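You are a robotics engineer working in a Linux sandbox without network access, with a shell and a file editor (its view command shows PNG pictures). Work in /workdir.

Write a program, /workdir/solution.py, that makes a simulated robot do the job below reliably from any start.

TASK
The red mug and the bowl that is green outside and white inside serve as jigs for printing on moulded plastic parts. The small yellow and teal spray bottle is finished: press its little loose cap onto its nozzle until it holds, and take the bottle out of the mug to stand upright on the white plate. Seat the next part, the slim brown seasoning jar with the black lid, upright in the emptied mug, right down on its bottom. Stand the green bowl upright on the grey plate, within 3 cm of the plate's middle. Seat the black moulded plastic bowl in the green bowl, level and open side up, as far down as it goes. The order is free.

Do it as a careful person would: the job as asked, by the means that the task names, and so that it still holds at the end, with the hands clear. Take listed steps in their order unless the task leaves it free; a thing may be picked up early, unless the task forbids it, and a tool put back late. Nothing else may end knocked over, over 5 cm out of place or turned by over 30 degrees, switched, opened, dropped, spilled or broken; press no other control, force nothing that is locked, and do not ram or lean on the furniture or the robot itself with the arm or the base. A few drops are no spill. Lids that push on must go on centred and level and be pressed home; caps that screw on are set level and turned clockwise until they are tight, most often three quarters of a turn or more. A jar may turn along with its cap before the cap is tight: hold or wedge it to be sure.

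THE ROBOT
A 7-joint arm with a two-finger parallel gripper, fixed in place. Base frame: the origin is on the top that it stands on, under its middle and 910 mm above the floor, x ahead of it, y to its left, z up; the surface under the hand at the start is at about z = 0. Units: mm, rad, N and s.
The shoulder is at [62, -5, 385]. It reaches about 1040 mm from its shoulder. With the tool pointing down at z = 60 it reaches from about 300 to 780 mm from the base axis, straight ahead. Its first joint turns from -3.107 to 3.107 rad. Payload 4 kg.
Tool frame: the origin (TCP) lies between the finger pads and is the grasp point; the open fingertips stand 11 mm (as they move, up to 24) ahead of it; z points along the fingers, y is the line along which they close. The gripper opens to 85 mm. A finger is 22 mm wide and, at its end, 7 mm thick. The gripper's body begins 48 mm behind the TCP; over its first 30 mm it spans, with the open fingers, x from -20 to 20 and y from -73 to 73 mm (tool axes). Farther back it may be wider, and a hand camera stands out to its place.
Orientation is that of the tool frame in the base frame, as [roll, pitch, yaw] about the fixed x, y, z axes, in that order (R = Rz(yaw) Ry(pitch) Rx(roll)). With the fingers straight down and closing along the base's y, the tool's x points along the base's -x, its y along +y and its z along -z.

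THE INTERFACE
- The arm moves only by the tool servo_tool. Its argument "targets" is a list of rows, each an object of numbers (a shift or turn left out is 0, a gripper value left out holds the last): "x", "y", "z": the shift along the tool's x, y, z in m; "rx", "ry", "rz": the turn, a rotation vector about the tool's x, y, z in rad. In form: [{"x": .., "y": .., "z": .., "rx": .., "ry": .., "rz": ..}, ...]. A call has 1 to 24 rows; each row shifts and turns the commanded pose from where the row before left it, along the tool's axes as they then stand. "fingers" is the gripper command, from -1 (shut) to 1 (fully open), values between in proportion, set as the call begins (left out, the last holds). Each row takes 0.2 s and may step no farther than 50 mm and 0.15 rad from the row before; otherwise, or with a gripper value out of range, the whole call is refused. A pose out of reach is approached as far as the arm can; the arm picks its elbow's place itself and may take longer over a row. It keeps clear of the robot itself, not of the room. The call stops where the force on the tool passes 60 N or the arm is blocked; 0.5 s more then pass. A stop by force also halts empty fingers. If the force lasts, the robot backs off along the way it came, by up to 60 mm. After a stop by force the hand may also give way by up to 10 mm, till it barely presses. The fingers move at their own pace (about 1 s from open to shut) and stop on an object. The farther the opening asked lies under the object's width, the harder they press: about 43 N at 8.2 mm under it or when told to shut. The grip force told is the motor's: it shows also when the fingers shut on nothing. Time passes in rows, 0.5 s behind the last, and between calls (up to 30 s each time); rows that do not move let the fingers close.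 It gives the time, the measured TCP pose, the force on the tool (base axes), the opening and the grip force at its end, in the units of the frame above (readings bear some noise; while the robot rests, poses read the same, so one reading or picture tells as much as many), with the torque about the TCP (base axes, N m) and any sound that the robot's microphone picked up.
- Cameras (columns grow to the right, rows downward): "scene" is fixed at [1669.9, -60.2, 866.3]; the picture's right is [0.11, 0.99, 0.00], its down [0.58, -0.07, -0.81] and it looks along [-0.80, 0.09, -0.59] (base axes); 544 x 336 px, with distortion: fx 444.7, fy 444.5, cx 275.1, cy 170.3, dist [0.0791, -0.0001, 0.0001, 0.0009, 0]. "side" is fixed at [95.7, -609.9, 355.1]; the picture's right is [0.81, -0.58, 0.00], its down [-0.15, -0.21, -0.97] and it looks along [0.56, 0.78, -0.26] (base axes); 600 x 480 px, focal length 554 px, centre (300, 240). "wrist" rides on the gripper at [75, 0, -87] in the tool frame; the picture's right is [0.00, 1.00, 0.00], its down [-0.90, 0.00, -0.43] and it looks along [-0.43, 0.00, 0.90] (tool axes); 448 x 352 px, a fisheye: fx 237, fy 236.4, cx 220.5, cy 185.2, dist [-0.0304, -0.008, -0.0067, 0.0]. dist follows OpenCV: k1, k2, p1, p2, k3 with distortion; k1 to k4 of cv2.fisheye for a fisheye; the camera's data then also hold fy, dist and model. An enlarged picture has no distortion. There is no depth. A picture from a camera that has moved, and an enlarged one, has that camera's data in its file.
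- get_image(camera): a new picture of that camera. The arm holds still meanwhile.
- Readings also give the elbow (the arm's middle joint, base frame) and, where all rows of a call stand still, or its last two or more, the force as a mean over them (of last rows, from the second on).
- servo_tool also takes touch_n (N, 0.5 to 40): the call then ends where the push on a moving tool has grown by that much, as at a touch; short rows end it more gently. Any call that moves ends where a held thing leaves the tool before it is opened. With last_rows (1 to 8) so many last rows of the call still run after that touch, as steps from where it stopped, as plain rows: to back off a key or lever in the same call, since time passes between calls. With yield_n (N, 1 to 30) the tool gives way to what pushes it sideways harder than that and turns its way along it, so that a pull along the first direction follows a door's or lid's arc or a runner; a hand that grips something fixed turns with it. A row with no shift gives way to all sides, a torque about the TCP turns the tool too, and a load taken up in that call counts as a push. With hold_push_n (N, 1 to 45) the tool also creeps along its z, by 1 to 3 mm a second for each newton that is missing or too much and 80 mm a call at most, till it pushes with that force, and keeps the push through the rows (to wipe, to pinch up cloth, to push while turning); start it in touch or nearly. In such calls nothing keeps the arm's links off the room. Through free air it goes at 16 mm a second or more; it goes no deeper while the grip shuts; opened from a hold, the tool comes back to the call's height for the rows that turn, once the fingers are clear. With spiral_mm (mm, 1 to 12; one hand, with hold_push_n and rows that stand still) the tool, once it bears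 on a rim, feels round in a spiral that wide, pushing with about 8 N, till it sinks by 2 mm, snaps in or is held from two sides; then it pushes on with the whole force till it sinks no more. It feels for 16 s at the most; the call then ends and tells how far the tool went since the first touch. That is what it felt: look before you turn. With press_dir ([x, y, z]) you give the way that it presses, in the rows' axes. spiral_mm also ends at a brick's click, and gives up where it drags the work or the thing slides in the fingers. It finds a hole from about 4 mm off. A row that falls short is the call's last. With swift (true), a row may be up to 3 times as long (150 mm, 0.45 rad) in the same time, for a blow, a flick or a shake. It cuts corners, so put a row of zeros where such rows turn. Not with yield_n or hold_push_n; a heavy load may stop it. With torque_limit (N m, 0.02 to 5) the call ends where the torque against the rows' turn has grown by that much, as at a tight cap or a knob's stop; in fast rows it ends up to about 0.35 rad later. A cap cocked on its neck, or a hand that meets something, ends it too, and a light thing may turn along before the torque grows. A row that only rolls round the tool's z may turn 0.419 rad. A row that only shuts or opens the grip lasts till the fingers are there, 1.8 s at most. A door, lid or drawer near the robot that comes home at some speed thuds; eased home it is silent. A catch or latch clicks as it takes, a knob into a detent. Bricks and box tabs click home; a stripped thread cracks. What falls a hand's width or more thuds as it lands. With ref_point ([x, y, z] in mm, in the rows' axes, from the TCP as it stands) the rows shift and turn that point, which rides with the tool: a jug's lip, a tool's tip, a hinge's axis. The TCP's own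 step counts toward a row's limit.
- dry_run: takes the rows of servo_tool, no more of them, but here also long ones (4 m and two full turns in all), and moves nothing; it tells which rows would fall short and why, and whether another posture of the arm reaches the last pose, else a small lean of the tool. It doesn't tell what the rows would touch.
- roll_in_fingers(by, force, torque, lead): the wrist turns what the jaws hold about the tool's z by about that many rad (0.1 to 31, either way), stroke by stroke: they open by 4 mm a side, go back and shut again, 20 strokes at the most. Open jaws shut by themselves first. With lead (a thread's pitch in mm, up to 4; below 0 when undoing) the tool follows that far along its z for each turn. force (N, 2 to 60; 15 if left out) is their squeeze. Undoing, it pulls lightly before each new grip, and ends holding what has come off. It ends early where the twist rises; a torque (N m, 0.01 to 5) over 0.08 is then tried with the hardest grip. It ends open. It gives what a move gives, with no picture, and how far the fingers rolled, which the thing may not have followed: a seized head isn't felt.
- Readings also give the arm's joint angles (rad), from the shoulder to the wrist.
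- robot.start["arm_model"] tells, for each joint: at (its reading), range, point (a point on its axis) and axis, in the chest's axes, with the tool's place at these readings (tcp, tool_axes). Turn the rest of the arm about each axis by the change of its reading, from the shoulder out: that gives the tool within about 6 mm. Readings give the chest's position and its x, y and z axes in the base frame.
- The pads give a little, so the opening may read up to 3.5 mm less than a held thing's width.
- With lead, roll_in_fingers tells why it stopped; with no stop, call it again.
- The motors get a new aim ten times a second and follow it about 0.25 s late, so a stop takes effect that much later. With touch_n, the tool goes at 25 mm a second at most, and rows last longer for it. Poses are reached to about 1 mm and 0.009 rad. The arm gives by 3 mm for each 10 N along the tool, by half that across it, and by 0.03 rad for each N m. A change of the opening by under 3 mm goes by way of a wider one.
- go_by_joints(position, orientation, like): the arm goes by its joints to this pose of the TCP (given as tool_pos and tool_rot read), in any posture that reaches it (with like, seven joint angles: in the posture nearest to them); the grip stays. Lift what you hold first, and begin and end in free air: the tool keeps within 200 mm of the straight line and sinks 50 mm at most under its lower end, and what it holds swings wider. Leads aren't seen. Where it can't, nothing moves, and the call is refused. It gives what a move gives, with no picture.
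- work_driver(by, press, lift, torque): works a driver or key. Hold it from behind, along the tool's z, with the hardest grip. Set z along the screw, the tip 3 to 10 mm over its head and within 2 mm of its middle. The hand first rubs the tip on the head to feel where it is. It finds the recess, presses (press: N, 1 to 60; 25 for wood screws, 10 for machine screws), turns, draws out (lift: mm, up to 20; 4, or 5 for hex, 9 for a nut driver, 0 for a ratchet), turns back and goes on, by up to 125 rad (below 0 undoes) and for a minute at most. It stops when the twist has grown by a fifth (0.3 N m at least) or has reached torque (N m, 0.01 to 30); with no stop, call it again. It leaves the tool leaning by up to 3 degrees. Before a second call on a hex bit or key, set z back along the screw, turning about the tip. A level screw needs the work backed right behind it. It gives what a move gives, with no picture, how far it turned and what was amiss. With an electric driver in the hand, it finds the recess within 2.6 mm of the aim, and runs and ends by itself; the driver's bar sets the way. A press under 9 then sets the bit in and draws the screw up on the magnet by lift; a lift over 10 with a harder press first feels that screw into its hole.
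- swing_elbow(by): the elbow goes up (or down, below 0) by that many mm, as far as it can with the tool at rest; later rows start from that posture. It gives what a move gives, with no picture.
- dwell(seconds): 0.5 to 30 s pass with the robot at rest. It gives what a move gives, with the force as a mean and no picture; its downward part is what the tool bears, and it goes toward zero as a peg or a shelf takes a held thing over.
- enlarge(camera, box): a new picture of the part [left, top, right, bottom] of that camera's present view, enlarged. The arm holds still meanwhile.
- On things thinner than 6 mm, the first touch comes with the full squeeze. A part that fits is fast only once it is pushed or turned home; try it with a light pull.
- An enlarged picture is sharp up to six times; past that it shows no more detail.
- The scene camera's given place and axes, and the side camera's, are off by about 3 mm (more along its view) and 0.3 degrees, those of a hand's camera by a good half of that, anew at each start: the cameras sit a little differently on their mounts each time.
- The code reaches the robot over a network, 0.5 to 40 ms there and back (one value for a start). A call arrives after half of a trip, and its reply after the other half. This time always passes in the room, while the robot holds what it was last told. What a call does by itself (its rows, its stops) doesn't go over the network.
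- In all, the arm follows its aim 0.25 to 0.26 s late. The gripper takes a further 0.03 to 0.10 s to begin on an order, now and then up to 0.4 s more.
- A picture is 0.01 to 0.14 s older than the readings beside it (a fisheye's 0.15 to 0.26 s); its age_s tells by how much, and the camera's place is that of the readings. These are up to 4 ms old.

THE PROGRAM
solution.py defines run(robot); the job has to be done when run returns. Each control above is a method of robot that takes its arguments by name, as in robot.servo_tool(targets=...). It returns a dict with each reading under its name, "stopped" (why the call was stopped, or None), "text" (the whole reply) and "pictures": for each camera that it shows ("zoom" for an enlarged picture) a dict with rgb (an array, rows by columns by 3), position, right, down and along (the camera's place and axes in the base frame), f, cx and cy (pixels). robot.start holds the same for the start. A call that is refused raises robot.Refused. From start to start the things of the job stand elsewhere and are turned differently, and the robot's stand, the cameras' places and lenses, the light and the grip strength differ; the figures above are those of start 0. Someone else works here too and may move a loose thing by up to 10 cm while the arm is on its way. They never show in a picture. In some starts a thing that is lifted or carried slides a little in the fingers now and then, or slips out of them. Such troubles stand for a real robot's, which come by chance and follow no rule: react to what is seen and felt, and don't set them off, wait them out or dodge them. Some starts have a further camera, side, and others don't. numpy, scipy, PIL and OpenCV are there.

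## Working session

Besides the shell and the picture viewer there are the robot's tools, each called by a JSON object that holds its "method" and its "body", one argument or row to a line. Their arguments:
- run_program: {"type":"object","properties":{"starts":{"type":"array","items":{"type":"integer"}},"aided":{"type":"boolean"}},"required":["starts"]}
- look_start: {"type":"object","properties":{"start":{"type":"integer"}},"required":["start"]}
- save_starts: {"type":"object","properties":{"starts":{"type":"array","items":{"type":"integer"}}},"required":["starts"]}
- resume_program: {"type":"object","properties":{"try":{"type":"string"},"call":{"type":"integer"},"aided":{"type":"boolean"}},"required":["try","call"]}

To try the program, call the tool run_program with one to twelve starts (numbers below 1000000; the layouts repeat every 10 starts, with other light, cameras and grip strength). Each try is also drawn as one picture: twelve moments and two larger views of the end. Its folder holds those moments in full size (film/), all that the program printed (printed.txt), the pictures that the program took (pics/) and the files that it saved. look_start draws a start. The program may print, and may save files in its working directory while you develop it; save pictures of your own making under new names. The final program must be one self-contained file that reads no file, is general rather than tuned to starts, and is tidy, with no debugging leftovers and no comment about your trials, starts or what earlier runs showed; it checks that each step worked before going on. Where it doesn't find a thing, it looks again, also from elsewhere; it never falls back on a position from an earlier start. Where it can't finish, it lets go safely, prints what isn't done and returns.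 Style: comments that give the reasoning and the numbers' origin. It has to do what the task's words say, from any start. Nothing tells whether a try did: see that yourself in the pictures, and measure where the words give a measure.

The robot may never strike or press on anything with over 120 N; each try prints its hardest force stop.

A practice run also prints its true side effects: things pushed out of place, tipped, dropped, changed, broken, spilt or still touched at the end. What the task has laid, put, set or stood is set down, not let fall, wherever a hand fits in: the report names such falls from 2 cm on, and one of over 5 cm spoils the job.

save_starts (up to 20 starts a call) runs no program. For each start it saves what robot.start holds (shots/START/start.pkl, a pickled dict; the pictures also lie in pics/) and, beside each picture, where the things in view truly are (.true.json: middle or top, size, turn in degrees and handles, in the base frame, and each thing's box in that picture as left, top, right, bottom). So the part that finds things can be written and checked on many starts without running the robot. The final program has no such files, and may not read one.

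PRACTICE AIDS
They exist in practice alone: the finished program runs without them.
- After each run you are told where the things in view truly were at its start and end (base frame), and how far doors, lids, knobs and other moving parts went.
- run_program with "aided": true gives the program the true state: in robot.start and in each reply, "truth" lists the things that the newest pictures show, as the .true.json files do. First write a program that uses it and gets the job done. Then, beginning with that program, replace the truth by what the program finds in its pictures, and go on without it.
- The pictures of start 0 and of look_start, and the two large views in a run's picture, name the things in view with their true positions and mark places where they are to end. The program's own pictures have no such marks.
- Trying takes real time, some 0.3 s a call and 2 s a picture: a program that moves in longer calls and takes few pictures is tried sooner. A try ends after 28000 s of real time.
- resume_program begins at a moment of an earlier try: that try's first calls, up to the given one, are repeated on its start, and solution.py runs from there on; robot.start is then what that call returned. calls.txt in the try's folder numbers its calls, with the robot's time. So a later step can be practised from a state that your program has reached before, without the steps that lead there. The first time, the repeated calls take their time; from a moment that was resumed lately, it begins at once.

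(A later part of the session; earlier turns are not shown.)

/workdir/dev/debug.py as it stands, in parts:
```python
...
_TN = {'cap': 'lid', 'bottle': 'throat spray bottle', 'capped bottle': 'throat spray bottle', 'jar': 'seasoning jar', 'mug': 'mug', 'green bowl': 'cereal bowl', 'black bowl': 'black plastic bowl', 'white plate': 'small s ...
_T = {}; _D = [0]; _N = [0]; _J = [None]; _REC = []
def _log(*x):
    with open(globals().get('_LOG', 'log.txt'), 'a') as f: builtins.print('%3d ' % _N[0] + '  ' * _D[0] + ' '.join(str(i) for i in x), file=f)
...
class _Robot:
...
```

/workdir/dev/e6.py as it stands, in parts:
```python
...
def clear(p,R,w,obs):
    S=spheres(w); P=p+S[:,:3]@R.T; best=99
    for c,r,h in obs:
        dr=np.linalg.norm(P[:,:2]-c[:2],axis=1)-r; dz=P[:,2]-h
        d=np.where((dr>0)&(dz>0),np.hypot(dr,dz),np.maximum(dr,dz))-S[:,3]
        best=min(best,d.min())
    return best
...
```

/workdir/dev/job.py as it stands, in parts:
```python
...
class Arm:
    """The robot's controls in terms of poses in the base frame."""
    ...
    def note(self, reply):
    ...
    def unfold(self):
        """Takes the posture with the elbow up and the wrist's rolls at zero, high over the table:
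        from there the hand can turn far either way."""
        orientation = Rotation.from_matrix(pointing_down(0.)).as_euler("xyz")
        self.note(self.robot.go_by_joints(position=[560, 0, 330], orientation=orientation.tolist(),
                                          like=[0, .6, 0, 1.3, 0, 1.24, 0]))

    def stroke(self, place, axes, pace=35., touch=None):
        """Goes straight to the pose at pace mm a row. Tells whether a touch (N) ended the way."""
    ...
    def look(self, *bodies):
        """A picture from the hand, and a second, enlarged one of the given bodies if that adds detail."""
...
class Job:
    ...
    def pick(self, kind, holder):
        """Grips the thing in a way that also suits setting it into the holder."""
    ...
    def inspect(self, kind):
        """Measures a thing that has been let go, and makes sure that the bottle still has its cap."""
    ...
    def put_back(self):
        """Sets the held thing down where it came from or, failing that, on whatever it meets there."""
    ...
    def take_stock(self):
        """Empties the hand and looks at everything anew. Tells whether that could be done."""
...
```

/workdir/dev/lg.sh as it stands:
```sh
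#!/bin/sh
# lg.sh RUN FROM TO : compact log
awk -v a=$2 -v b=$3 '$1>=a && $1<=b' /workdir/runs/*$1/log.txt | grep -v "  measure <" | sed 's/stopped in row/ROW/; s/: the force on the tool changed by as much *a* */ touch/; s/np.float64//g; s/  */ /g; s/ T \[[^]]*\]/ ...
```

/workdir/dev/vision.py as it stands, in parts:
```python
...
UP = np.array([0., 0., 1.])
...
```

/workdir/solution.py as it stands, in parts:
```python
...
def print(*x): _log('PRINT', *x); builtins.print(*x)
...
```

```bash
cd /workdir; cat > dev/ev.sh <<'E'
#!/bin/sh
# ev.sh NNN : events per run
for d in /workdir/runs/$1*; do
  echo "== $(basename $d) pokes $(grep -c "'touch_n': 3}" $d/log.txt) snap $(grep -c 'snap' $d/log.txt) thud $(grep -c thud $d/log.txt) $(grep -o 'mount \[[^]]*\]' $d/log.txt | head -1) $(grep -o 'END cpu [0-9]*' $d/log.txt)"
  grep '!!!\|PRINT\|approach -> False\|set_down -> False\|Traceback' $d/log.txt | grep -v "MOVED throat spray bottle.* 8[2-4].0\] .* \(8[6-9]\|9[0-9]\).0\]\|MOVED throat spray bottle.* \(8[6-9]\|9[0-9]\).0\] .* 8[2-4].0\]" | sed 's/  */ /g; s/\.0//g' | cut -c1-150
done
E
chmod +x dev/ev.sh; dev/ev.sh 013
```

```text
== 013_start70 pokes 8 snap 1 thud 0 mount [ 1.2  0.6 -1.6] END cpu 47
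 50 !!! MOVED throat spray bottle [678, -67, 94] [681, -71, 98] 0
== 013_start71 pokes 4 snap 1 thud 0 mount [-0.4  0.8  0.6] END cpu 44
 41 !!! MOVED throat spray bottle [676, -20, 94] [679, -19, 97] 1
124 !!! MOVED black plastic bowl [712, 307, 30] [710, 304, 30] 0
== 013_start72 pokes 1 snap 1 thud 0 mount [-1.1 -0.7  1.5] END cpu 42
 35 !!! MOVED throat spray bottle [726, -19, 94] [730, -20, 98] 1
 95 !!! SLID cereal bowl [ 1.1 61.1 55.1] -> [ 0.3 57.4 62.1] tilt 1 at [890, 13, 61]
== 013_start73 pokes 2 snap 1 thud 0 mount [ 1.3 -1.  -1.8] END cpu 41
== 013_start74 pokes 9 snap 1 thud 0 mount [-1.2  1.7  1.7] END cpu 55
104 PRINT Trouble: the thing left the fingers
161 !!! SLID black plastic bowl [ -0.7 -38.9 118.1] -> [ 45.8 -96.7 145.6] tilt 0 at [548, 271, 30]
161 PRINT Trouble: the thing left the fingers
== 013_start75 pokes 9 snap 1 thud 0 mount [-0.6  0.6  0.8] END cpu 63
102 !!! MOVED black plastic bowl [712, 307, 30] [695, 328, 30] 0
102 PRINT Trouble: the thing left the fingers
158 PRINT Trouble: the thing left the fingers
== 013_start76 pokes 4 snap 1 thud 0 mount [ 1.8 -1.6 -2.6] END cpu 40
== 013_start77 pokes 2 snap 1 thud 0 mount [-2.6  0.1  3.5] END cpu 42
 97 !!! SLID cereal bowl [ 0.1 60.8 57.5] -> [ 0.4 56.5 66.2] tilt 1 at [840, 10, 162]
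== 013_start78 pokes 3 snap 1 thud 0 mount [-1.4 -0.1  1.9] END cpu 40
 41 !!! MOVED lid [680, -20, 167] [676, -21, 167] 0
== 013_start79 pokes 3 snap 1 thud 0 mount [ 1.2  1.1 -1.6] END cpu 39
123 !!! MOVED black plastic bowl [719, 253, 30] [718, 257, 30] 0
== 013_start82 pokes 3 snap 1 thud 0 mount [-2.7  1.6  3.6] END cpu 42
 39 !!! MOVED throat spray bottle [729, -20, 94] [729, -20, 98] 0
 99 !!! SLID cereal bowl [ -6.6 -62.7 53. ] -> [ -8.3 -58.1 59.5] tilt 1 at [889, 6, 64]
== 013_start84 pokes 3 snap 1 thud 0 mount [ 0.6 -0.2 -0.9] END cpu 41
```

```bash
cd /workdir; dev/lg.sh 013_start74 100 113 150 | grep -v "recognise\|search" ; echo; dev/lg.sh 013_start74 156 168 150 | grep -v "recognise" | grep -v "search '[wgmj]"; echo; dev/lg.sh 013_start75 97 104 150| grep -v "recognise\|search"; echo;  dev/lg.sh 013_start75 153 166 150| grep -v "recognise"| grep -v "search '[wgmj]"
```

```text
102 . servo 1 [726.5 183.9 66.2] F [0.3, -0.3, -0.1] w 35.7 
102 approach -> True
103 . servo 1 {'fingers': -1.0} [726.9 184.3 66.8] F [0.5, 0.6, 3.1] w 11.0 
103 bring_over 'grey plate' (18.0)
104 . servo 4 [723.1 181.2 194.1] F [0.6, 0.3, -1.4] w 0.0 
104 bring_over RAISES Trouble('the thing left the fingers')
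104 transfer RAISES Trouble('the thing left the fingers')
104 PRINT Trouble: the thing left the fingers
104 take_stock
105 . servo 1 {'fingers': -0.81} [723.4 181.3 194.1] F [0.0, -0.2, -0.3] w 8.0 
106 . servo 1 {'fingers': -0.15} [723.4 181.3 194.1] F [-0.4, 0.0, 0.0] w 35.8 
107 . servo 2 [706.2 178.8 252. ] F [-0.3, 0.4, -0.2] w 35.8 
107 survey ['white plate', 'grey plate', 'green bowl', 'black bowl', 'mug', 'capped bottle', 'jar']
108 . servo 15 [704.7 104.3 301.4] F [1.2, 0.1, 0.4] w 35.8 
111 . servo 6 [519.1 81.8 331.8] F [-0.5, -0.6, 0.1] w 35.8 
113 take_stock -> True
113 transfer 'green bowl' 'grey plate'
113 pick 'green bowl' 'grey plate'
113 plan_grip <green bowl [753.8 185. 0. ] tilt 0.0 sc 0.91 ERR [-1.2 -0. 0. ] ttilt 0> <green bowl [789.6 9.9 6. ] tilt 0.0 sc 0.00 ERR [ 34.6 -175.1
113 approach 'green bowl'

158 . servo 1 [591.6 278.7 67.2] F [-0.2, 0.7, 0.1] w 29.7 
158 approach -> True
159 . servo 1 {'fingers': -1.0} [591.7 278.7 67.7] F [0.1, 0.0, 1.3] w 5.1 
159 bring_over 'green bowl' (18.0)
160 . servo 4 [593.4 282.5 199.3] F [0.6, -0.3, -0.2] w 4.5 
161 !!! SLID black plastic bowl [ -0.7 -38.9 118.1] -> [ 45.8 -96.7 145.6] tilt 0 at [548.0, 271.0, 30.0]
161 . servo 10 [602.3 237.1 199. ] F [0.7, -2.6, 0.2] w 0.2 ROW 3: the held thing left the tool; the commande 
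161 bring_over RAISES Trouble('the thing left the fingers')
161 transfer RAISES Trouble('the thing left the fingers')
161 PRINT Trouble: the thing left the fingers
161 take_stock
162 . servo 1 {'fingers': -0.81} [601.6 240.7 199.3] F [-0.1, 0.8, 0.1] w 7.9 
163 . servo 1 {'fingers': -0.29} [601.6 240.7 199.2] F [0.3, -0.3, 0.5] w 29.8 
164 . servo 2 [583.8 236.8 256. ] F [-0.9, -0.3, 0.2] w 29.8 
164 survey ['white plate', 'grey plate', 'green bowl', 'black bowl', 'mug', 'capped bottle', 'jar']
165 . servo 15 [698.1 100.1 300.9] F [-0.4, 0.0, -0.8] w 29.8 
168 . servo 6 [518.4 79.1 328. ] F [-0.2, 0.1, 0.2] w 29.8 

 97 . servo 8 {'touch_n': 6} [776. 186.8 67.1] F [0.2, -0.3, -0.3] w 35.5 
100 . servo 1 [775.9 186.7 66.1] F [-0.5, -0.4, 0.4] w 35.5 
100 approach -> True
101 . servo 1 {'fingers': -1.0} [776.3 186.8 66.5] F [0.3, 0.3, 0.6] w 9.8 
101 bring_over 'grey plate' (18.0)
102 !!! MOVED black plastic bowl [712.0, 307.0, 30.0] [695.0, 328.0, 30.0] 0
102 . servo 4 [776.7 188.7 197.8] F [0.6, -0.8, 0.4] w 0.0 ROW 4: the held thing left the tool; the commande 
102 bring_over RAISES Trouble('the thing left the fingers')
102 transfer RAISES Trouble('the thing left the fingers')
102 PRINT Trouble: the thing left the fingers
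102 take_stock
103 . servo 1 {'fingers': -0.81} [776.6 188.7 198.7] F [-0.3, -0.8, 0.6] w 8.1 
104 . servo 1 {'fingers': -0.15} [776.7 188.7 198.8] F [0.2, -0.6, -0.2] w 35.8 

153 . servo 6 {'touch_n': 6} [618.8 327.2 67.9] F [0.5, -0.2, -0.4] w 30.2 
156 . servo 1 [618.3 328.8 67.8] F [0.1, -0.2, 0.1] w 30.2 
156 approach -> True
157 . servo 1 {'fingers': -1.0} [618.5 328.9 68.2] F [-0.1, 0.0, 0.7] w 4.6 
157 bring_over 'green bowl' (18.0)
158 . servo 4 [619. 328.3 199.6] F [0.1, 0.1, 0.8] w 0.0 ROW 4: the held thing left the tool; the commande 
158 bring_over RAISES Trouble('the thing left the fingers')
158 transfer RAISES Trouble('the thing left the fingers')
158 PRINT Trouble: the thing left the fingers
158 take_stock
159 . servo 1 {'fingers': -0.81} [619. 328.4 199.5] F [0.1, -0.3, 0.2] w 8.1 
160 . servo 1 {'fingers': -0.29} [619. 328.4 199.5] F [0.0, -1.4, 0.6] w 30.1 
161 . servo 2 [600.1 327.7 257.3] F [0.1, 0.3, -0.2] w 30.1 
161 survey ['white plate', 'grey plate', 'green bowl', 'black bowl', 'mug', 'capped bottle', 'jar']
162 . servo 13 [699.4 99.6 299.2] F [0.6, -0.8, -0.1] w 30.1 
165 . servo 6 [520.2 80.1 329.9] F [-0.4, 0.4, -1.0] w 30.1 
```

View /workdir/runs/013_start75/film.png

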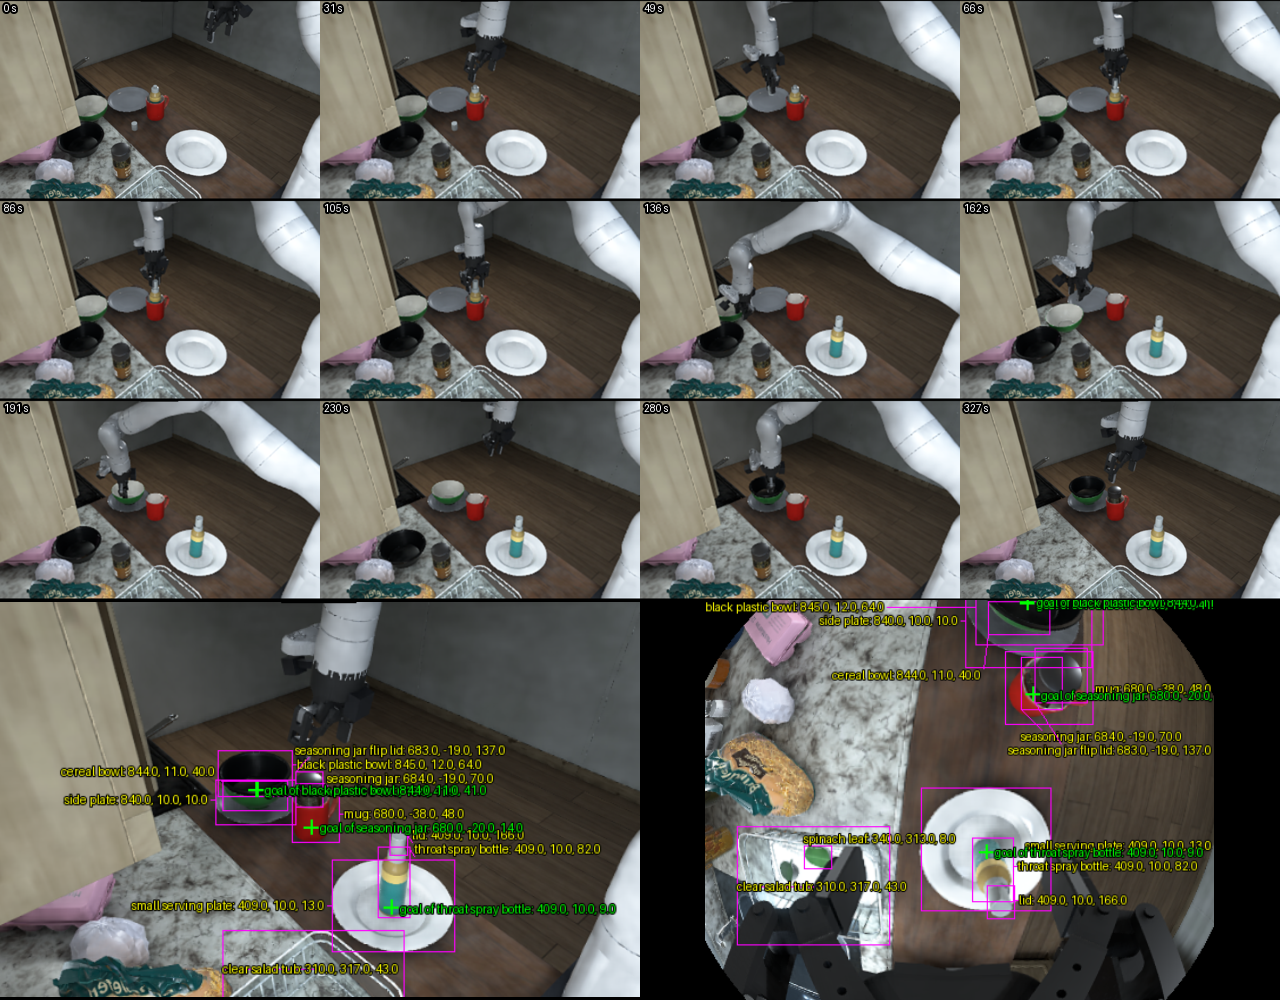

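```bash
cd /workdir; sed -n 100,106p runs/013_start74/calls.txt | cut -c1-150; cat dev/e7.py; cat > dev/e8.py <<'E'


def run(robot):
    arm = Arm(robot)
    def show(tag):
        t = arm.reply.get('truth') or []
        t = t.get('things', t) if isinstance(t, dict) else t
        print(tag, arm.place, 'w', arm.opening, 'g', arm.reply['grasp_force'], 'F', arm.reply['ft_force'], (arm.reply['stopped'] or '')[:50], [(x['name'][:5], x['centre'], x['tilt']) for x in t if 'bowl' in x['name']])
    show('0')
    try: arm.stroke(arm.place + 130 * UP, arm.axes, PACE)
    except Trouble as e: print(e)
    show('lift')
    arm.note(robot.dwell(seconds=1.)); show('dwell')
E
cat > dev/mk8.sh <<'E'
#!/bin/sh
cd /workdir; (cat dev/vision.py dev/job.py dev/e8.py; echo "PACE = $1") > solution.py
E
chmod +x dev/mk8.sh; dev/mk8.sh 35
```

```text
100 143.0 s dwell
101 143.1 s get_image
102 144.1 s servo_tool
103 145.4 s servo_tool
104 146.8 s servo_tool
105 147.8 s servo_tool
106 148.9 s servo_tool
def run(robot):
    np.set_printoptions(precision=1, suppress=True, linewidth=200)
    arm = Arm(robot)
    def show(tag):
        r = arm.reply; t = [x for x in r.get('truth') or [] if x['name'] == 'black plastic bowl']
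        print(tag, arm.place, 'w', arm.opening, 'gf', r['grasp_force'], r['stopped'], [((np.array(x['centre']) - arm.place) @ arm.axes, x['centre'], x['tilt']) for x in t])
    arm.look(); show('start')
    for k in range(9):
        try: arm.move(arm.place + (8 if k < 4 else 25) * UP)
        except Trouble as e: print(e)
        show(k)
        if k in (0, 3, 6): arm.look()
```

{"method": "resume_program", "body": {
  "try": "013_start74",
  "call": 103,
  "aided": true
}}

```text
start 74: the program ran to its end; ended at 146 s after 2 calls; force stops 0; side effects: none; picture: runs/014_start74/film.png
truly, at the start (base frame, mm): throat spray bottle middle [630.0, -20.0, 83.0], turned 0.0 degrees; small serving plate middle [452.0, -18.0, 13.0], turned -180.0 degrees; seasoning jar middle [500.0, 175.0, 63.0], turned -167.0 degrees; mug middle [630.0, -38.0, 48.0], turned -90.0 degrees; cereal bowl middle [800.0, 200.0, 34.0], turned 0.0 degrees; side plate middle [790.0, 10.0, 10.0], turned 0.0 degrees; black plastic bowl middle [662.0, 307.0, 30.0], turned 0.0 degrees; seasoning jar flip lid middle [500.0, 175.0, 130.0], turned to -0.0 degrees (shut 0.0, open 150.0); lid middle [620.0, 100.0, 16.0], turned 0.0 degrees; bag of shredded cheese middle [444.0, 438.0, 54.0]; crumpled clear bag middle [578.0, 437.0, 41.0]; salt canister spout middle [830.0, 329.0, 137.0], turned to -0.0 degrees (shut 0.0, open 60.0); spinach leaf middle [290.0, 313.0, 8.0], turned 90.0 degrees; clear salad tub middle [260.0, 317.0, 43.0], turned 95.0 degrees; spinach leaf middle [228.0, 246.0, 9.0], turned 21.0 degrees
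truly, at the end (base frame, mm): throat spray bottle middle [451.0, -20.0, 82.0], turned 5.0 degrees; small serving plate middle [452.0, -18.0, 13.0], turned -180.0 degrees; seasoning jar middle [500.0, 175.0, 63.0], turned -167.0 degrees; mug middle [630.0, -38.0, 48.0], turned -90.0 degrees; cereal bowl middle [779.0, 178.0, 34.0], turned 1.0 degrees; side plate middle [790.0, 10.0, 10.0], turned 0.0 degrees; black plastic bowl middle [662.0, 307.0, 30.0], turned 0.0 degrees; salt canister spout middle [830.0, 329.0, 137.0], turned to -0.0 degrees (shut 0.0, open 60.0); seasoning jar flip lid middle [500.0, 175.0, 130.0], turned to -0.0 degrees (shut 0.0, open 150.0); salt canister middle [830.0, 350.0, 69.0], turned 0.0 degrees; egg middle [718.0, 410.0, 33.0], turned 1.0 degrees; lid middle [451.0, -20.0, 166.0], turned -75.0 degrees; spinach leaf middle [1008.0, 267.0, 63.0], turned -163.0 degrees; crumpled clear bag middle [578.0, 437.0, 41.0]; spinach leaf middle [1015.0, 268.0, 65.0], turned -166.0 degrees; spinach leaf middle [1003.0, 307.0, 63.0], turned 174.0 degrees
truly, parts that move: seasoning jar flip lid turns from 0 (shut) to 150 (open) degrees: -0 at the start, -0 to -0 on the way, -0 at the end; salt canister spout turns from 0 (shut) to 60 (open) degrees: -0 at the start, -0 to -0 on the way, -0 at the end
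0 [718.1 183.2  95.9] w 0.0 g 30.5 F [-0.1, 0.6, 0.5]  [('cerea', [779.0, 178.0, 34.0], 0), ('black', [662.0, 307.0, 30.0], 0)]
lift [714.4 179.3 224.3] w 0.0 g 31.5 F [-0.3, 0.9, -0.5]  [('cerea', [779.0, 178.0, 34.0], 0), ('black', [662.0, 307.0, 30.0], 0)]
dwell [714.8 179.6 224. ] w 0.0 g 31.1 F [0.1, 0.0, -0.2]  [('cerea', [779.0, 178.0, 34.0], 0), ('black', [662.0, 307.0, 30.0], 0)]
```

{"method": "resume_program", "body": {
  "try": "013_start74",
  "call": 102,
  "aided": true
}}

```text
start 74: the program ran to its end; ended at 145 s after 2 calls; force stops 0; side effects: none; picture: runs/015_start74/film.png
truly, at the start (base frame, mm): throat spray bottle middle [630.0, -20.0, 83.0], turned 0.0 degrees; small serving plate middle [452.0, -18.0, 13.0], turned -180.0 degrees; seasoning jar middle [500.0, 175.0, 63.0], turned -167.0 degrees; mug middle [630.0, -38.0, 48.0], turned -90.0 degrees; cereal bowl middle [800.0, 200.0, 34.0], turned 0.0 degrees; side plate middle [790.0, 10.0, 10.0], turned 0.0 degrees; black plastic bowl middle [662.0, 307.0, 30.0], turned 0.0 degrees; seasoning jar flip lid middle [500.0, 175.0, 130.0], turned to -0.0 degrees (shut 0.0, open 150.0); lid middle [620.0, 100.0, 16.0], turned 0.0 degrees; bag of shredded cheese middle [444.0, 438.0, 54.0]; crumpled clear bag middle [578.0, 437.0, 41.0]; salt canister spout middle [830.0, 329.0, 137.0], turned to -0.0 degrees (shut 0.0, open 60.0); spinach leaf middle [290.0, 313.0, 8.0], turned 90.0 degrees; clear salad tub middle [260.0, 317.0, 43.0], turned 95.0 degrees; spinach leaf middle [228.0, 246.0, 9.0], turned 21.0 degrees
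truly, at the end (base frame, mm): throat spray bottle middle [451.0, -20.0, 82.0], turned 5.0 degrees; small serving plate middle [452.0, -18.0, 13.0], turned -180.0 degrees; seasoning jar middle [500.0, 175.0, 63.0], turned -167.0 degrees; mug middle [630.0, -38.0, 48.0], turned -90.0 degrees; cereal bowl middle [779.0, 178.0, 34.0], turned 1.0 degrees; side plate middle [790.0, 10.0, 10.0], turned 0.0 degrees; black plastic bowl middle [662.0, 307.0, 30.0], turned 0.0 degrees; salt canister spout middle [830.0, 329.0, 137.0], turned to -0.0 degrees (shut 0.0, open 60.0); seasoning jar flip lid middle [500.0, 175.0, 130.0], turned to -0.0 degrees (shut 0.0, open 150.0); salt canister middle [830.0, 350.0, 69.0], turned 0.0 degrees; lid middle [451.0, -20.0, 166.0], turned -75.0 degrees; spinach leaf middle [1008.0, 267.0, 63.0], turned -163.0 degrees; crumpled clear bag middle [578.0, 437.0, 41.0]; spinach leaf middle [1015.0, 268.0, 65.0], turned -166.0 degrees; spinach leaf middle [1003.0, 307.0, 63.0], turned 174.0 degrees; spinach leaf middle [1009.0, 276.0, 57.0], turned 28.0 degrees
truly, parts that move: seasoning jar flip lid turns from 0 (shut) to 150 (open) degrees: -0 at the start, -0 to -0 on the way, -0 at the end; salt canister spout turns from 0 (shut) to 60 (open) degrees: -0 at the start, -0 to -0 on the way, -0 at the end
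0 [718.2 183.2  96. ] w 36.1 g 0.1 F [-0.1, 0.6, 0.5]  [('cerea', [779.0, 178.0, 34.0], 0), ('black', [662.0, 307.0, 30.0], 0)]
lift [716.6 183.2 225.9] w 36.1 g 0.1 F [-0.5, -0.4, -0.4]  [('cerea', [779.0, 178.0, 34.0], 0), ('black', [662.0, 307.0, 30.0], 0)]
dwell [716.9 183.6 225.3] w 36.1 g 0.0 F [0.1, 0.0, -0.2]  [('cerea', [779.0, 178.0, 34.0], 0), ('black', [662.0, 307.0, 30.0], 0)]
```

```bash
cd /workdir; cat > dev/e9.py <<'E'


def run(robot):
    _T.clear(); _REC.clear(); _N[0] = 0; _D[0] = 0
    job = _J[0] = Job(_Robot(robot)); arm = job.arm
    arm.unfold(); job.take_stock()
    def inhand(kind):
        t = _T[_TN[kind]]; return (np.array(t['centre']) - arm.place) @ arm.axes, t['tilt']
    for i in range(NCYC):
        kind, holder = KINDS[i % len(KINDS)]
        pace = PACES[(i // len(KINDS) + FLIP(robot)) % len(PACES)]
        try:
            if kind not in job.things or holder not in job.things: break
            job.pick(kind, holder); arm.look(); a = inhand(kind)[0]; w = arm.opening; g = arm.reply['grasp_force']
            try:
                arm.stroke(arm.place + 130 * UP, arm.axes, pace)
                arm.look(); b, tilt = inhand(kind)
                _log('RES', kind, 'pace', pace, 'w', w, arm.opening, 'g', g, 'slide', b - a, 'tilt', tilt)
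            except Trouble as e:
                _log('RES', kind, 'pace', pace, 'w', w, 'g', g, 'OUT at z', arm.place[2], _T[_TN[kind]]['centre'], 'from', job.origin.foot); raise
            job.put_back(); job.inspect(kind)
        except job.troubles as e:
            _log('PRINT', e); job.take_stock()
    pickle.dump(_REC, open('rec.pkl', 'wb'))
E
cat > dev/mk9.sh <<'E'
#!/bin/sh
cd /workdir; (cat dev/vision.py dev/job.py dev/debug.py dev/e9.py; echo "$1") > solution.py; python3 -m py_compile solution.py
E
chmod +x dev/mk9.sh; dev/mk9.sh 'NCYC=12; KINDS=[("green bowl","grey plate"),("black bowl","green bowl")]; PACES=[10,35]; FLIP=lambda r:0'
```

```text
(no output)
```

{"method": "run_program", "body": {
  "starts": [74,75,63,77,72,82],
  "aided": true
}}

```text
start 74: the program ran to its end; ended at 512 s after 418 calls; force stops 0; side effects: none; picture: runs/016_start74/film.png
truly, at the start (base frame, mm): throat spray bottle middle [630.0, -20.0, 83.0], turned 0.0 degrees; small serving plate middle [452.0, -18.0, 13.0], turned -180.0 degrees; seasoning jar middle [500.0, 175.0, 63.0], turned -167.0 degrees; mug middle [630.0, -38.0, 48.0], turned -90.0 degrees; cereal bowl middle [800.0, 200.0, 34.0], turned 0.0 degrees; side plate middle [790.0, 10.0, 10.0], turned 0.0 degrees; black plastic bowl middle [662.0, 307.0, 30.0], turned 0.0 degrees; seasoning jar flip lid middle [500.0, 175.0, 130.0], turned to -0.0 degrees (shut 0.0, open 150.0); lid middle [620.0, 100.0, 16.0], turned 0.0 degrees; bag of shredded cheese middle [444.0, 438.0, 54.0]; crumpled clear bag middle [578.0, 437.0, 41.0]; salt canister spout middle [830.0, 329.0, 137.0], turned to -0.0 degrees (shut 0.0, open 60.0); spinach leaf middle [290.0, 313.0, 8.0], turned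 90.0 degrees; clear salad tub middle [260.0, 317.0, 43.0], turned 95.0 degrees; spinach leaf middle [228.0, 246.0, 9.0], turned 21.0 degrees
truly, at the end (base frame, mm): throat spray bottle middle [630.0, -20.0, 83.0], turned 0.0 degrees; small serving plate middle [452.0, -18.0, 13.0], turned -180.0 degrees; seasoning jar middle [500.0, 175.0, 63.0], turned -167.0 degrees; mug middle [630.0, -38.0, 48.0], turned -90.0 degrees; cereal bowl middle [729.0, 185.0, 34.0], turned 0.0 degrees; side plate middle [790.0, 10.0, 10.0], turned 0.0 degrees; black plastic bowl middle [657.0, 339.0, 30.0], turned -9.0 degrees; seasoning jar flip lid middle [500.0, 175.0, 130.0], turned to -0.0 degrees (shut 0.0, open 150.0); crumpled clear bag middle [578.0, 437.0, 41.0]; bag of shredded cheese middle [444.0, 438.0, 54.0]; lid middle [620.0, 100.0, 16.0], turned 0.0 degrees; salt canister spout middle [830.0, 329.0, 137.0], turned to -0.0 degrees (shut 0.0, open 60.0); salt canister middle [830.0, 350.0, 69.0], turned 0.0 degrees; spinach leaf middle [290.0, 313.0, 8.0], turned 90.0 degrees; egg carton lid middle [778.0, 519.0, 63.0], turned to -0.0 degrees (shut 0.0, open 165.0); egg carton middle [778.0, 519.0, 20.0], turned 50.0 degrees
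truly, parts that move: seasoning jar flip lid turns from 0 (shut) to 150 (open) degrees: -0 at the start, -0 to -0 on the way, -0 at the end; salt canister spout turns from 0 (shut) to 60 (open) degrees: -0 at the start, -0 to -0 on the way, -0 at the end; egg carton lid turns from 0 (shut) to 165 (open) degrees: 6.9 at the start, -0 to 6.9 on the way, -0 at the end

start 75: the program ran to its end; ended at 522 s after 427 calls; force stops 0; side effects: none; picture: runs/016_start75/film.png
truly, at the start (base frame, mm): throat spray bottle middle [680.0, -20.0, 83.0], turned 0.0 degrees; small serving plate middle [409.0, 10.0, 13.0], turned 73.0 degrees; seasoning jar middle [503.0, 263.0, 63.0], turned -59.0 degrees; mug middle [680.0, -38.0, 48.0], turned -90.0 degrees; cereal bowl middle [850.0, 200.0, 34.0], turned 0.0 degrees; side plate middle [840.0, 10.0, 10.0], turned 0.0 degrees; black plastic bowl middle [712.0, 307.0, 30.0], turned 0.0 degrees
truly, at the end (base frame, mm): throat spray bottle middle [680.0, -20.0, 83.0], turned 0.0 degrees; small serving plate middle [409.0, 10.0, 13.0], turned 73.0 degrees; seasoning jar middle [503.0, 263.0, 63.0], turned -59.0 degrees; mug middle [680.0, -38.0, 48.0], turned -90.0 degrees; cereal bowl middle [865.0, 196.0, 34.0], turned -1.0 degrees; side plate middle [840.0, 10.0, 10.0], turned 0.0 degrees; black plastic bowl middle [718.0, 312.0, 30.0], turned -9.0 degrees; seasoning jar flip lid middle [503.0, 263.0, 130.0], turned to -0.0 degrees (shut 0.0, open 150.0); crumpled clear bag middle [628.0, 437.0, 41.0]; lid middle [670.0, 100.0, 16.0], turned 0.0 degrees; egg middle [731.0, 441.0, 33.0], turned 0.0 degrees; bag of shredded cheese middle [494.0, 438.0, 54.0]; salt canister spout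 middle [880.0, 329.0, 137.0], turned to -0.0 degrees (shut 0.0, open 60.0); salt canister middle [880.0, 350.0, 69.0], turned 0.0 degrees; egg middle [829.0, 484.0, 35.0], turned 0.0 degrees; spinach leaf middle [340.0, 313.0, 8.0], turned 90.0 degrees
truly, parts that move: seasoning jar flip lid turns from 0 (shut) to 150 (open) degrees: -0 at the start, -0 to -0 on the way, -0 at the end; salt canister spout turns from 0 (shut) to 60 (open) degrees: -0 at the start, -0 to -0 on the way, -0 at the end; egg carton lid turns from 0 (shut) to 165 (open) degrees: 6.9 at the start, 6.9 to 6.9 on the way, 6.9 at the end

start 63: the program ran to its end; ended at 429 s after 396 calls; force stops 0; side effects: none; picture: runs/016_start63/film.png
truly, at the start (base frame, mm): throat spray bottle middle [680.0, -70.0, 83.0], turned 0.0 degrees; small serving plate middle [475.0, -20.0, 13.0], turned -91.0 degrees; seasoning jar middle [542.0, 189.0, 63.0], turned -143.0 degrees; mug middle [680.0, -88.0, 48.0], turned -90.0 degrees; cereal bowl middle [850.0, 150.0, 34.0], turned 0.0 degrees; side plate middle [849.0, -79.0, 10.0], turned 90.0 degrees; black plastic bowl middle [712.0, 257.0, 30.0], turned 0.0 degrees; clear salad tub middle [310.0, 267.0, 43.0], turned 95.0 degrees; spinach leaf middle [278.0, 196.0, 9.0], turned 21.0 degrees; spinach leaf middle [340.0, 263.0, 8.0], turned 90.0 degrees; spinach leaf middle [288.0, 348.0, 9.0], turned 160.0 degrees; seasoning jar flip lid middle [542.0, 189.0, 130.0], turned to -0.0 degrees (shut 0.0, open 150.0); short pepper oil bottle middle [319.0, 556.0, 126.0], turned 50.0 degrees; bag of shredded cheese middle [494.0, 388.0, 54.0]; tall pepper oil bottle middle [304.0, 636.0, 173.0], turned 50.0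 degrees
truly, at the end (base frame, mm): throat spray bottle middle [680.0, -70.0, 83.0], turned 0.0 degrees; small serving plate middle [475.0, -20.0, 13.0], turned -91.0 degrees; seasoning jar middle [542.0, 189.0, 63.0], turned -143.0 degrees; mug middle [680.0, -88.0, 48.0], turned -90.0 degrees; cereal bowl middle [793.0, 133.0, 34.0], turned 0.0 degrees; side plate middle [849.0, -79.0, 10.0], turned 90.0 degrees; black plastic bowl middle [681.0, 273.0, 30.0], turned -15.0 degrees; seasoning jar flip lid middle [542.0, 189.0, 130.0], turned to -0.0 degrees (shut 0.0, open 150.0); lid middle [670.0, 50.0, 16.0], turned 0.0 degrees; spinach leaf middle [340.0, 263.0, 8.0], turned 90.0 degrees; clear salad tub middle [310.0, 267.0, 43.0], turned 95.0 degrees; bag of shredded cheese middle [494.0, 388.0, 54.0]; spinach leaf middle [278.0, 196.0, 9.0], turned 21.0 degrees; crumpled clear bag middle [628.0, 387.0, 41.0]
truly, parts that move: seasoning jar flip lid turns from 0 (shut) to 150 (open) degrees: -0 at the start, -0 to -0 on the way, -0 at the end; salt canister spout turns from 0 (shut) to 60 (open) degrees: -0 at the start, -0 to -0 on the way, -0 at the end; egg carton lid turns from 0 (shut) to 165 (open) degrees: 6.9 at the start, 6.9 to 6.9 on the way, 6.9 at the end

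start 77: the program ran to its end; ended at 498 s after 422 calls; force stops 0; side effects: none; picture: runs/016_start77/film.png
truly, at the start (base frame, mm): throat spray bottle middle [680.0, -20.0, 83.0], turned 0.0 degrees; small serving plate middle [442.0, 39.0, 13.0], turned 92.0 degrees; seasoning jar middle [536.0, 235.0, 63.0], turned -150.0 degrees; mug middle [680.0, -38.0, 48.0], turned -90.0 degrees; cereal bowl middle [850.0, 200.0, 34.0], turned 0.0 degrees; side plate middle [840.0, 10.0, 10.0], turned 0.0 degrees; black plastic bowl middle [712.0, 307.0, 30.0], turned 0.0 degrees; clear salad tub middle [310.0, 317.0, 43.0], turned 95.0 degrees; seasoning jar flip lid middle [536.0, 235.0, 130.0], turned to -0.0 degrees (shut 0.0, open 150.0); short pepper oil bottle middle [319.0, 606.0, 126.0], turned 50.0 degrees; spinach leaf middle [288.0, 398.0, 9.0], turned 160.0 degrees; spinach leaf middle [340.0, 313.0, 8.0], turned 90.0 degrees; spinach leaf middle [278.0, 246.0, 9.0], turned 21.0 degrees; bag of shredded cheese middle [494.0, 438.0, 54.0]; tall pepper oil bottle middle [304.0, 686.0, 173.0], turned 50.0 degrees
truly, at the end (base frame, mm): throat spray bottle middle [680.0, -20.0, 83.0], turned 0.0 degrees; small serving plate middle [442.0, 39.0, 13.0], turned 92.0 degrees; seasoning jar middle [536.0, 235.0, 63.0], turned -150.0 degrees; mug middle [680.0, -38.0, 48.0], turned -90.0 degrees; cereal bowl middle [801.0, 204.0, 34.0], turned 0.0 degrees; side plate middle [840.0, 10.0, 10.0], turned 0.0 degrees; black plastic bowl middle [650.0, 243.0, 30.0], turned -47.0 degrees; seasoning jar flip lid middle [536.0, 235.0, 130.0], turned to -0.0 degrees (shut 0.0, open 150.0); lid middle [670.0, 100.0, 16.0], turned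 0.0 degrees; spinach leaf middle [278.0, 246.0, 9.0], turned 21.0 degrees; spinach leaf middle [340.0, 313.0, 8.0], turned 90.0 degrees; clear salad tub middle [310.0, 317.0, 43.0], turned 95.0 degrees
truly, parts that move: seasoning jar flip lid turns from 0 (shut) to 150 (open) degrees: -0 at the start, -0 to -0 on the way, -0 at the end; salt canister spout turns from 0 (shut) to 60 (open) degrees: -0 at the start, -0 to -0 on the way, -0 at the end; egg carton lid turns from 0 (shut) to 165 (open) degrees: 6.9 at the start, 6.9 to 6.9 on the way, 6.9 at the end

start 72: the program ran to its end; ended at 514 s after 431 calls; force stops 0; side effects: none; picture: runs/016_start72/film.png
truly, at the start (base frame, mm): throat spray bottle middle [730.0, -20.0, 83.0], turned 0.0 degrees; small serving plate middle [335.0, -17.0, 13.0], turned -172.0 degrees; seasoning jar middle [604.0, 231.0, 63.0], turned -104.0 degrees; mug middle [730.0, -38.0, 48.0], turned -90.0 degrees; cereal bowl middle [900.0, 200.0, 34.0], turned 0.0 degrees; side plate middle [890.0, 10.0, 10.0], turned 0.0 degrees; black plastic bowl middle [762.0, 307.0, 30.0], turned 0.0 degrees; seasoning jar flip lid middle [604.0, 231.0, 130.0], turned to -0.0 degrees (shut 0.0, open 150.0); lid middle [720.0, 100.0, 16.0], turned 0.0 degrees; spinach leaf middle [328.0, 246.0, 9.0], turned 21.0 degrees; clear salad tub middle [360.0, 317.0, 43.0], turned 95.0 degrees; spinach leaf middle [390.0, 313.0, 8.0], turned 90.0 degrees
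truly, at the end (base frame, mm): throat spray bottle middle [730.0, -20.0, 83.0], turned 0.0 degrees; small serving plate middle [335.0, -17.0, 13.0], turned -172.0 degrees; seasoning jar middle [604.0, 231.0, 63.0], turned -104.0 degrees; mug middle [730.0, -38.0, 48.0], turned -90.0 degrees; cereal bowl middle [924.0, 223.0, 34.0], turned -19.0 degrees; side plate middle [890.0, 10.0, 10.0], turned 0.0 degrees; black plastic bowl middle [765.0, 304.0, 30.0], turned -19.0 degrees; seasoning jar flip lid middle [604.0, 231.0, 130.0], turned to -0.0 degrees (shut 0.0, open 150.0); lid middle [720.0, 100.0, 16.0], turned 0.0 degrees; crumpled clear bag middle [678.0, 437.0, 41.0]; egg middle [781.0, 441.0, 33.0], turned 0.0 degrees; salt canister spout middle [930.0, 329.0, 137.0], turned to -0.0 degrees (shut 0.0, open 60.0); salt canister middle [930.0, 350.0, 69.0], turned 0.0 degrees; bag of shredded cheese middle [544.0, 438.0, 54.0]; egg middle [879.0, 484.0, 35.0], turned 0.0 degrees; egg carton lid middle [874.0, 519.0, 69.0], turned to 6.9 degrees (shut 0.0, open 165.0)
truly, parts that move: seasoning jar flip lid turns from 0 (shut) to 150 (open) degrees: -0 at the start, -0 to -0 on the way, -0 at the end; salt canister spout turns from 0 (shut) to 60 (open) degrees: -0 at the start, -0 to -0 on the way, -0 at the end; egg carton lid turns from 0 (shut) to 165 (open) degrees: 6.9 at the start, 6.9 to 6.9 on the way, 6.9 at the end

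start 82: the program ran to its end; ended at 460 s after 421 calls; force stops 0; side effects: none; picture: runs/016_start82/film.png
truly, at the start (base frame, mm): throat spray bottle middle [730.0, -20.0, 83.0], turned 0.0 degrees; small serving plate middle [335.0, -17.0, 13.0], turned -172.0 degrees; seasoning jar middle [604.0, 231.0, 63.0], turned -104.0 degrees; mug middle [730.0, -38.0, 48.0], turned -90.0 degrees; cereal bowl middle [900.0, 200.0, 34.0], turned 0.0 degrees; side plate middle [890.0, 10.0, 10.0], turned 0.0 degrees; black plastic bowl middle [762.0, 307.0, 30.0], turned 0.0 degrees; seasoning jar flip lid middle [604.0, 231.0, 130.0], turned to -0.0 degrees (shut 0.0, open 150.0); lid middle [720.0, 100.0, 16.0], turned 0.0 degrees
truly, at the end (base frame, mm): throat spray bottle middle [730.0, -20.0, 83.0], turned 0.0 degrees; small serving plate middle [335.0, -17.0, 13.0], turned -172.0 degrees; seasoning jar middle [604.0, 231.0, 63.0], turned -104.0 degrees; mug middle [730.0, -38.0, 48.0], turned -90.0 degrees; cereal bowl middle [842.0, 179.0, 34.0], turned 1.0 degrees; side plate middle [890.0, 10.0, 10.0], turned 0.0 degrees; black plastic bowl middle [754.0, 312.0, 30.0], turned 12.0 degrees; seasoning jar flip lid middle [604.0, 231.0, 130.0], turned to -0.0 degrees (shut 0.0, open 150.0); crumpled clear bag middle [678.0, 437.0, 41.0]; bag of shredded cheese middle [544.0, 438.0, 54.0]; egg middle [818.0, 410.0, 33.0], turned 1.0 degrees; lid middle [720.0, 100.0, 16.0], turned 0.0 degrees; salt canister spout middle [930.0, 329.0, 137.0], turned to -0.0 degrees (shut 0.0, open 60.0); salt canister middle [930.0, 350.0, 69.0], turned 0.0 degrees; lid middle [674.0, 615.0, 83.0], turned 50.0 degrees; egg carton lid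 middle [874.0, 519.0, 69.0], turned to 6.9 degrees (shut 0.0, open 165.0)
truly, parts that move: seasoning jar flip lid turns from 0 (shut) to 150 (open) degrees: -0 at the start, -0 to -0 on the way, -0 at the end; salt canister spout turns from 0 (shut) to 60 (open) degrees: -0 at the start, -0 to -0 on the way, -0 at the end; egg carton lid turns from 0 (shut) to 165 (open) degrees: 6.9 at the start, 6.9 to 6.9 on the way, 6.9 at the end
```

```bash
cd /workdir; for d in runs/016*; do echo == $d; grep "RES\|PRINT\|MOVED" $d/log.txt | grep -v "left the fing" | sed 's/  */ /g; s/ bowl//; s/RES //' | cut -c1-120; done
```

```text
== runs/016_start63
 24 !!! MOVED black plastic [712.0, 257.0, 30.0] [699.0, 271.0, 30.0] 0
 24 green pace 10 w 9.9 g 34.8 OUT at z 153.4 [790.0, 135.0, 34.0] from [851.5 150.5 0. ]
 53 black pace 10 w 4.7 4.7 g 31.5 slide [ 0.1 -1. 0.6] tilt 1
 87 green pace 35 w 10.4 10.4 g 35.1 slide [ 0.2 -2.4 2.4] tilt 4
117 !!! MOVED black plastic [699.0, 271.0, 30.0] [699.0, 267.0, 30.0] 1
122 black pace 35 w 3.6 3.6 g 30.9 slide [ 0.5 -0.3 1.6] tilt 1
156 green pace 10 w 10.4 10.4 g 35.0 slide [ 0.1 -2.9 3.5] tilt 4
188 black pace 10 w 2.6 g 29.6 OUT at z 128.2 [703.0, 272.0, 30.0] from [700.7 271.4 0. ]
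217 green pace 35 w 10.3 10.3 g 34.7 slide [ 0.1 -1.3 3.5] tilt 4
257 black pace 35 w 2.8 2.8 g 29.8 slide [-0.5 -0.5 0.6] tilt 1
290 green pace 10 w 10.4 10.4 g 35.1 slide [ 0.5 -0.8 3.4] tilt 3
322 black pace 10 w 3.0 3.0 g 29.3 slide [-0.4 -0.7 0.5] tilt 1
357 green pace 35 w 10.0 10.6 g 35.0 slide [-0.5 -1.4 3.1] tilt 4
387 black pace 35 w 2.8 g 29.8 OUT at z 197.3 [681.0, 273.0, 30.0] from [707.2 271.9 0. ]
== runs/016_start72
 26 green pace 10 w 10.3 10.0 g 32.9 slide [-0.5 -1.4 2.5] tilt 3
 61 black pace 10 w 5.1 5.1 g 30.7 slide [-0.2 -1.5 0.8] tilt 1
 97 green pace 35 w 11.9 11.3 g 32.8 slide [-0.3 0.6 1.6] tilt 1
130 black pace 35 w 5.1 5.1 g 30.8 slide [1.1 1. 0.7] tilt 1
151 !!! MOVED cereal [901.0, 198.0, 34.0] [918.0, 223.0, 34.0] 0
177 green pace 10 w 10.4 10.4 g 32.5 slide [-0. 0.5 0.6] tilt 2
207 !!! MOVED black plastic [764.0, 305.0, 30.0] [764.0, 301.0, 30.0] 1
212 black pace 10 w 5.2 5.2 g 31.1 slide [-1.1 -7. 17.4] tilt 8
246 green pace 35 w 10.9 10.9 g 32.8 slide [ 0.6 -0.2 0. ] tilt 0
278 black pace 35 w 4.4 4.4 g 29.6 slide [0.1 0.2 1.1] tilt 2
312 green pace 10 w 11.3 11.3 g 32.5 slide [-0.5 0.7 1.8] tilt 1
348 black pace 10 w 3.0 3.0 g 27.2 slide [-0.6 -0.2 1.5] tilt 1
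385 green pace 35 w 11.5 11.5 g 32.7 slide [-0.6 -0.4 -0.3] tilt 0
418 black pace 35 w 5.0 5.0 g 29.6 slide [-0.4 0.5 1.1] tilt 1
== runs/016_start74
 26 green pace 10 w 10.1 3.2 g 38.0 slide [ 0.5 -4.5 10.7] tilt 4
 34 !!! MOVED cereal [794.0, 203.0, 37.0] [794.0, 205.0, 34.0] 0
 58 black pace 10 w 4.6 4.6 g 35.9 slide [ 0.3 -0.2 1.3] tilt 1
 90 !!! MOVED black plastic [663.0, 306.0, 30.0] [641.0, 329.0, 30.0] 0
 90 green pace 35 w 10.5 g 38.6 OUT at z 196.8 [753.0, 191.0, 34.0] from [794.6 204. 0. ]
119 black pace 35 w 2.8 2.8 g 33.5 slide [0.6 0.5 0.6] tilt 1
154 green pace 10 w 9.9 9.9 g 38.7 slide [-0.4 -2.2 3.8] tilt 4
189 black pace 10 w 2.9 2.9 g 33.4 slide [-0.5 0.5 1.4] tilt 1
230 green pace 35 w 10.6 10.6 g 38.9 slide [-0.1 -1.9 4.4] tilt 4
269 black pace 35 w 2.8 2.8 g 34.0 slide [-0.5 0.5 0.5] tilt 1
305 green pace 10 w 11.0 11.0 g 38.9 slide [ 0.3 -1.4 5. ] tilt 4
341 black pace 10 w 2.7 2.7 g 34.0 slide [-0.4 0.1 0.5] tilt 1
374 green pace 35 w 10.9 g 39.2 OUT at z 194.6 [729.0, 185.0, 34.0] from [758.4 190.1 0. ]
402 black pace 35 w 2.8 2.8 g 34.5 slide [-0.8 0.4 1. ] tilt 1
== runs/016_start75
 27 green pace 10 w 9.9 9.9 g 42.0 slide [-0. -1.3 3.2] tilt 3
 56 !!! MOVED black plastic [712.0, 307.0, 30.0] [715.0, 304.0, 30.0] 1
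 61 black pace 10 w 4.5 4.5 g 38.4 slide [-0. 0.4 0.8] tilt 1
 98 green pace 35 w 9.9 9.9 g 41.8 slide [ 0.2 -0.3 -0.1] tilt 0
129 !!! MOVED black plastic [713.0, 308.0, 30.0] [717.0, 305.0, 30.0] 1
134 black pace 35 w 2.6 2.6 g 36.4 slide [ 0.6 -0.1 0.3] tilt 2
169 green pace 10 w 10.0 10.0 g 41.7 slide [-0.1 -1.6 3. ] tilt 3
203 black pace 10 w 2.5 2.5 g 36.7 slide [0.8 1. 1.2] tilt 1
239 green pace 35 w 10.5 22.9 g 41.7 slide [ 0.2 -49.4 40.6] tilt 48
275 black pace 35 w 2.9 2.9 g 36.4 slide [-0.6 0.5 0.3] tilt 1
310 green pace 10 w 10.3 10.1 g 41.7 slide [-0.8 -1.9 3.4] tilt 3
344 black pace 10 w 2.7 2.7 g 36.8 slide [-0.1 0.1 0.9] tilt 1
380 green pace 35 w 10.4 10.4 g 41.9 slide [-0. -0.9 4.1] tilt 4
414 black pace 35 w 2.8 2.8 g 36.7 slide [ 0.2 -0.4 0.5] tilt 1
== runs/016_start77
 26 green pace 10 w 10.5 10.5 g 28.4 slide [-0.4 -2.2 4. ] tilt 4
 54 !!! MOVED black plastic [712.0, 307.0, 30.0] [711.0, 303.0, 30.0] 1
 59 black pace 10 w 5.1 5.1 g 27.0 slide [0. 0.6 0.9] tilt 1
 94 green pace 35 w 9.9 9.9 g 28.5 slide [-0.4 -1. 3.6] tilt 3
129 black pace 35 w 2.5 2.5 g 24.5 slide [0.1 1.1 0.8] tilt 1
149 !!! MOVED cereal [857.0, 199.0, 34.0] [870.0, 227.0, 34.0] 0
172 green pace 10 w 12.4 12.4 g 28.5 slide [-0. -1.9 3.7] tilt 4
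209 black pace 10 w 2.8 2.8 g 23.9 slide [ 0.1 -0.2 1. ] tilt 1
246 green pace 35 w 12.0 12.0 g 28.8 slide [-0.8 -1.5 4.5] tilt 4
282 black pace 35 w 3.1 3.1 g 23.7 slide [-0.2 1. 1. ] tilt 1
316 !!! MOVED black plastic [718.0, 309.0, 30.0] [703.0, 316.0, 30.0] 0
316 green pace 10 w 11.3 g 29.0 OUT at z 177.9 [794.0, 208.0, 39.0] from [880.8 227.3 0. ]
338 !!! MOVED cereal [795.0, 208.0, 39.0] [793.0, 211.0, 34.0] 0
338 !!! MOVED black plastic [704.0, 316.0, 30.0] [697.0, 321.0, 30.0] 0
343 black pace 10 w 2.9 2.9 g 24.4 slide [0.8 1.3 1.7] tilt 1
350 !!! MOVED cereal [794.0, 211.0, 34.0] [797.0, 207.0, 34.0] 0
378 green pace 35 w 10.9 10.9 g 29.1 slide [ 1.3 -2. 4.3] tilt 4
409 !!! MOVED black plastic [700.0, 320.0, 30.0] [703.0, 317.0, 30.0] 0
413 black pace 35 w 3.7 g 25.4 OUT at z 196.8 [652.0, 244.0, 31.0] from [700.5 321. 0. ]
== runs/016_start82
 21 !!! MOVED cereal [900.0, 200.0, 34.0] [903.0, 195.0, 34.0] 0
 26 green pace 10 w 11.8 11.8 g 33.0 slide [-0.2 -0. 0.7] tilt 1
 61 black pace 10 w 5.1 5.1 g 30.6 slide [0. 0.2 1. ] tilt 1
 83 !!! MOVED cereal [905.0, 200.0, 34.0] [857.0, 180.0, 34.0] 0
106 green pace 35 w 10.9 10.9 g 33.3 slide [ 0.4 -2.6 3.7] tilt 3
133 !!! MOVED black plastic [762.0, 306.0, 30.0] [760.0, 309.0, 30.0] 0
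138 black pace 35 w 2.6 2.6 g 28.0 slide [-0.5 -0.9 5.5] tilt 2
170 green pace 10 w 11.0 g 32.8 OUT at z 138.9 [836.0, 181.0, 34.0] from [859.1 182.1 0. ]
194 !!! MOVED black plastic [760.0, 311.0, 30.0] [758.0, 314.0, 30.0] 1
199 black pace 10 w 5.4 5.4 g 30.9 slide [ 0.1 -0.5 1. ] tilt 1
235 !!! MOVED black plastic [761.0, 310.0, 30.0] [758.0, 313.0, 30.0] 0
237 green pace 35 w 10.1 10.1 g 32.2 slide [-0.1 -1.8 5.2] tilt 4
270 black pace 35 w 2.8 2.8 g 27.7 slide [ 0.5 -1.1 0.9] tilt 1
303 green pace 10 w 10.3 10.3 g 32.7 slide [ 0.9 -1.9 4.8] tilt 4
336 black pace 10 w 5.1 5.1 g 30.7 slide [ 0.2 -0.9 1.4] tilt 1
374 green pace 35 w 10.8 10.8 g 33.0 slide [-0.5 -1.2 4.9] tilt 4
407 black pace 35 w 5.1 5.1 g 30.4 slide [-0.1 -0.4 0.9] tilt 1
```

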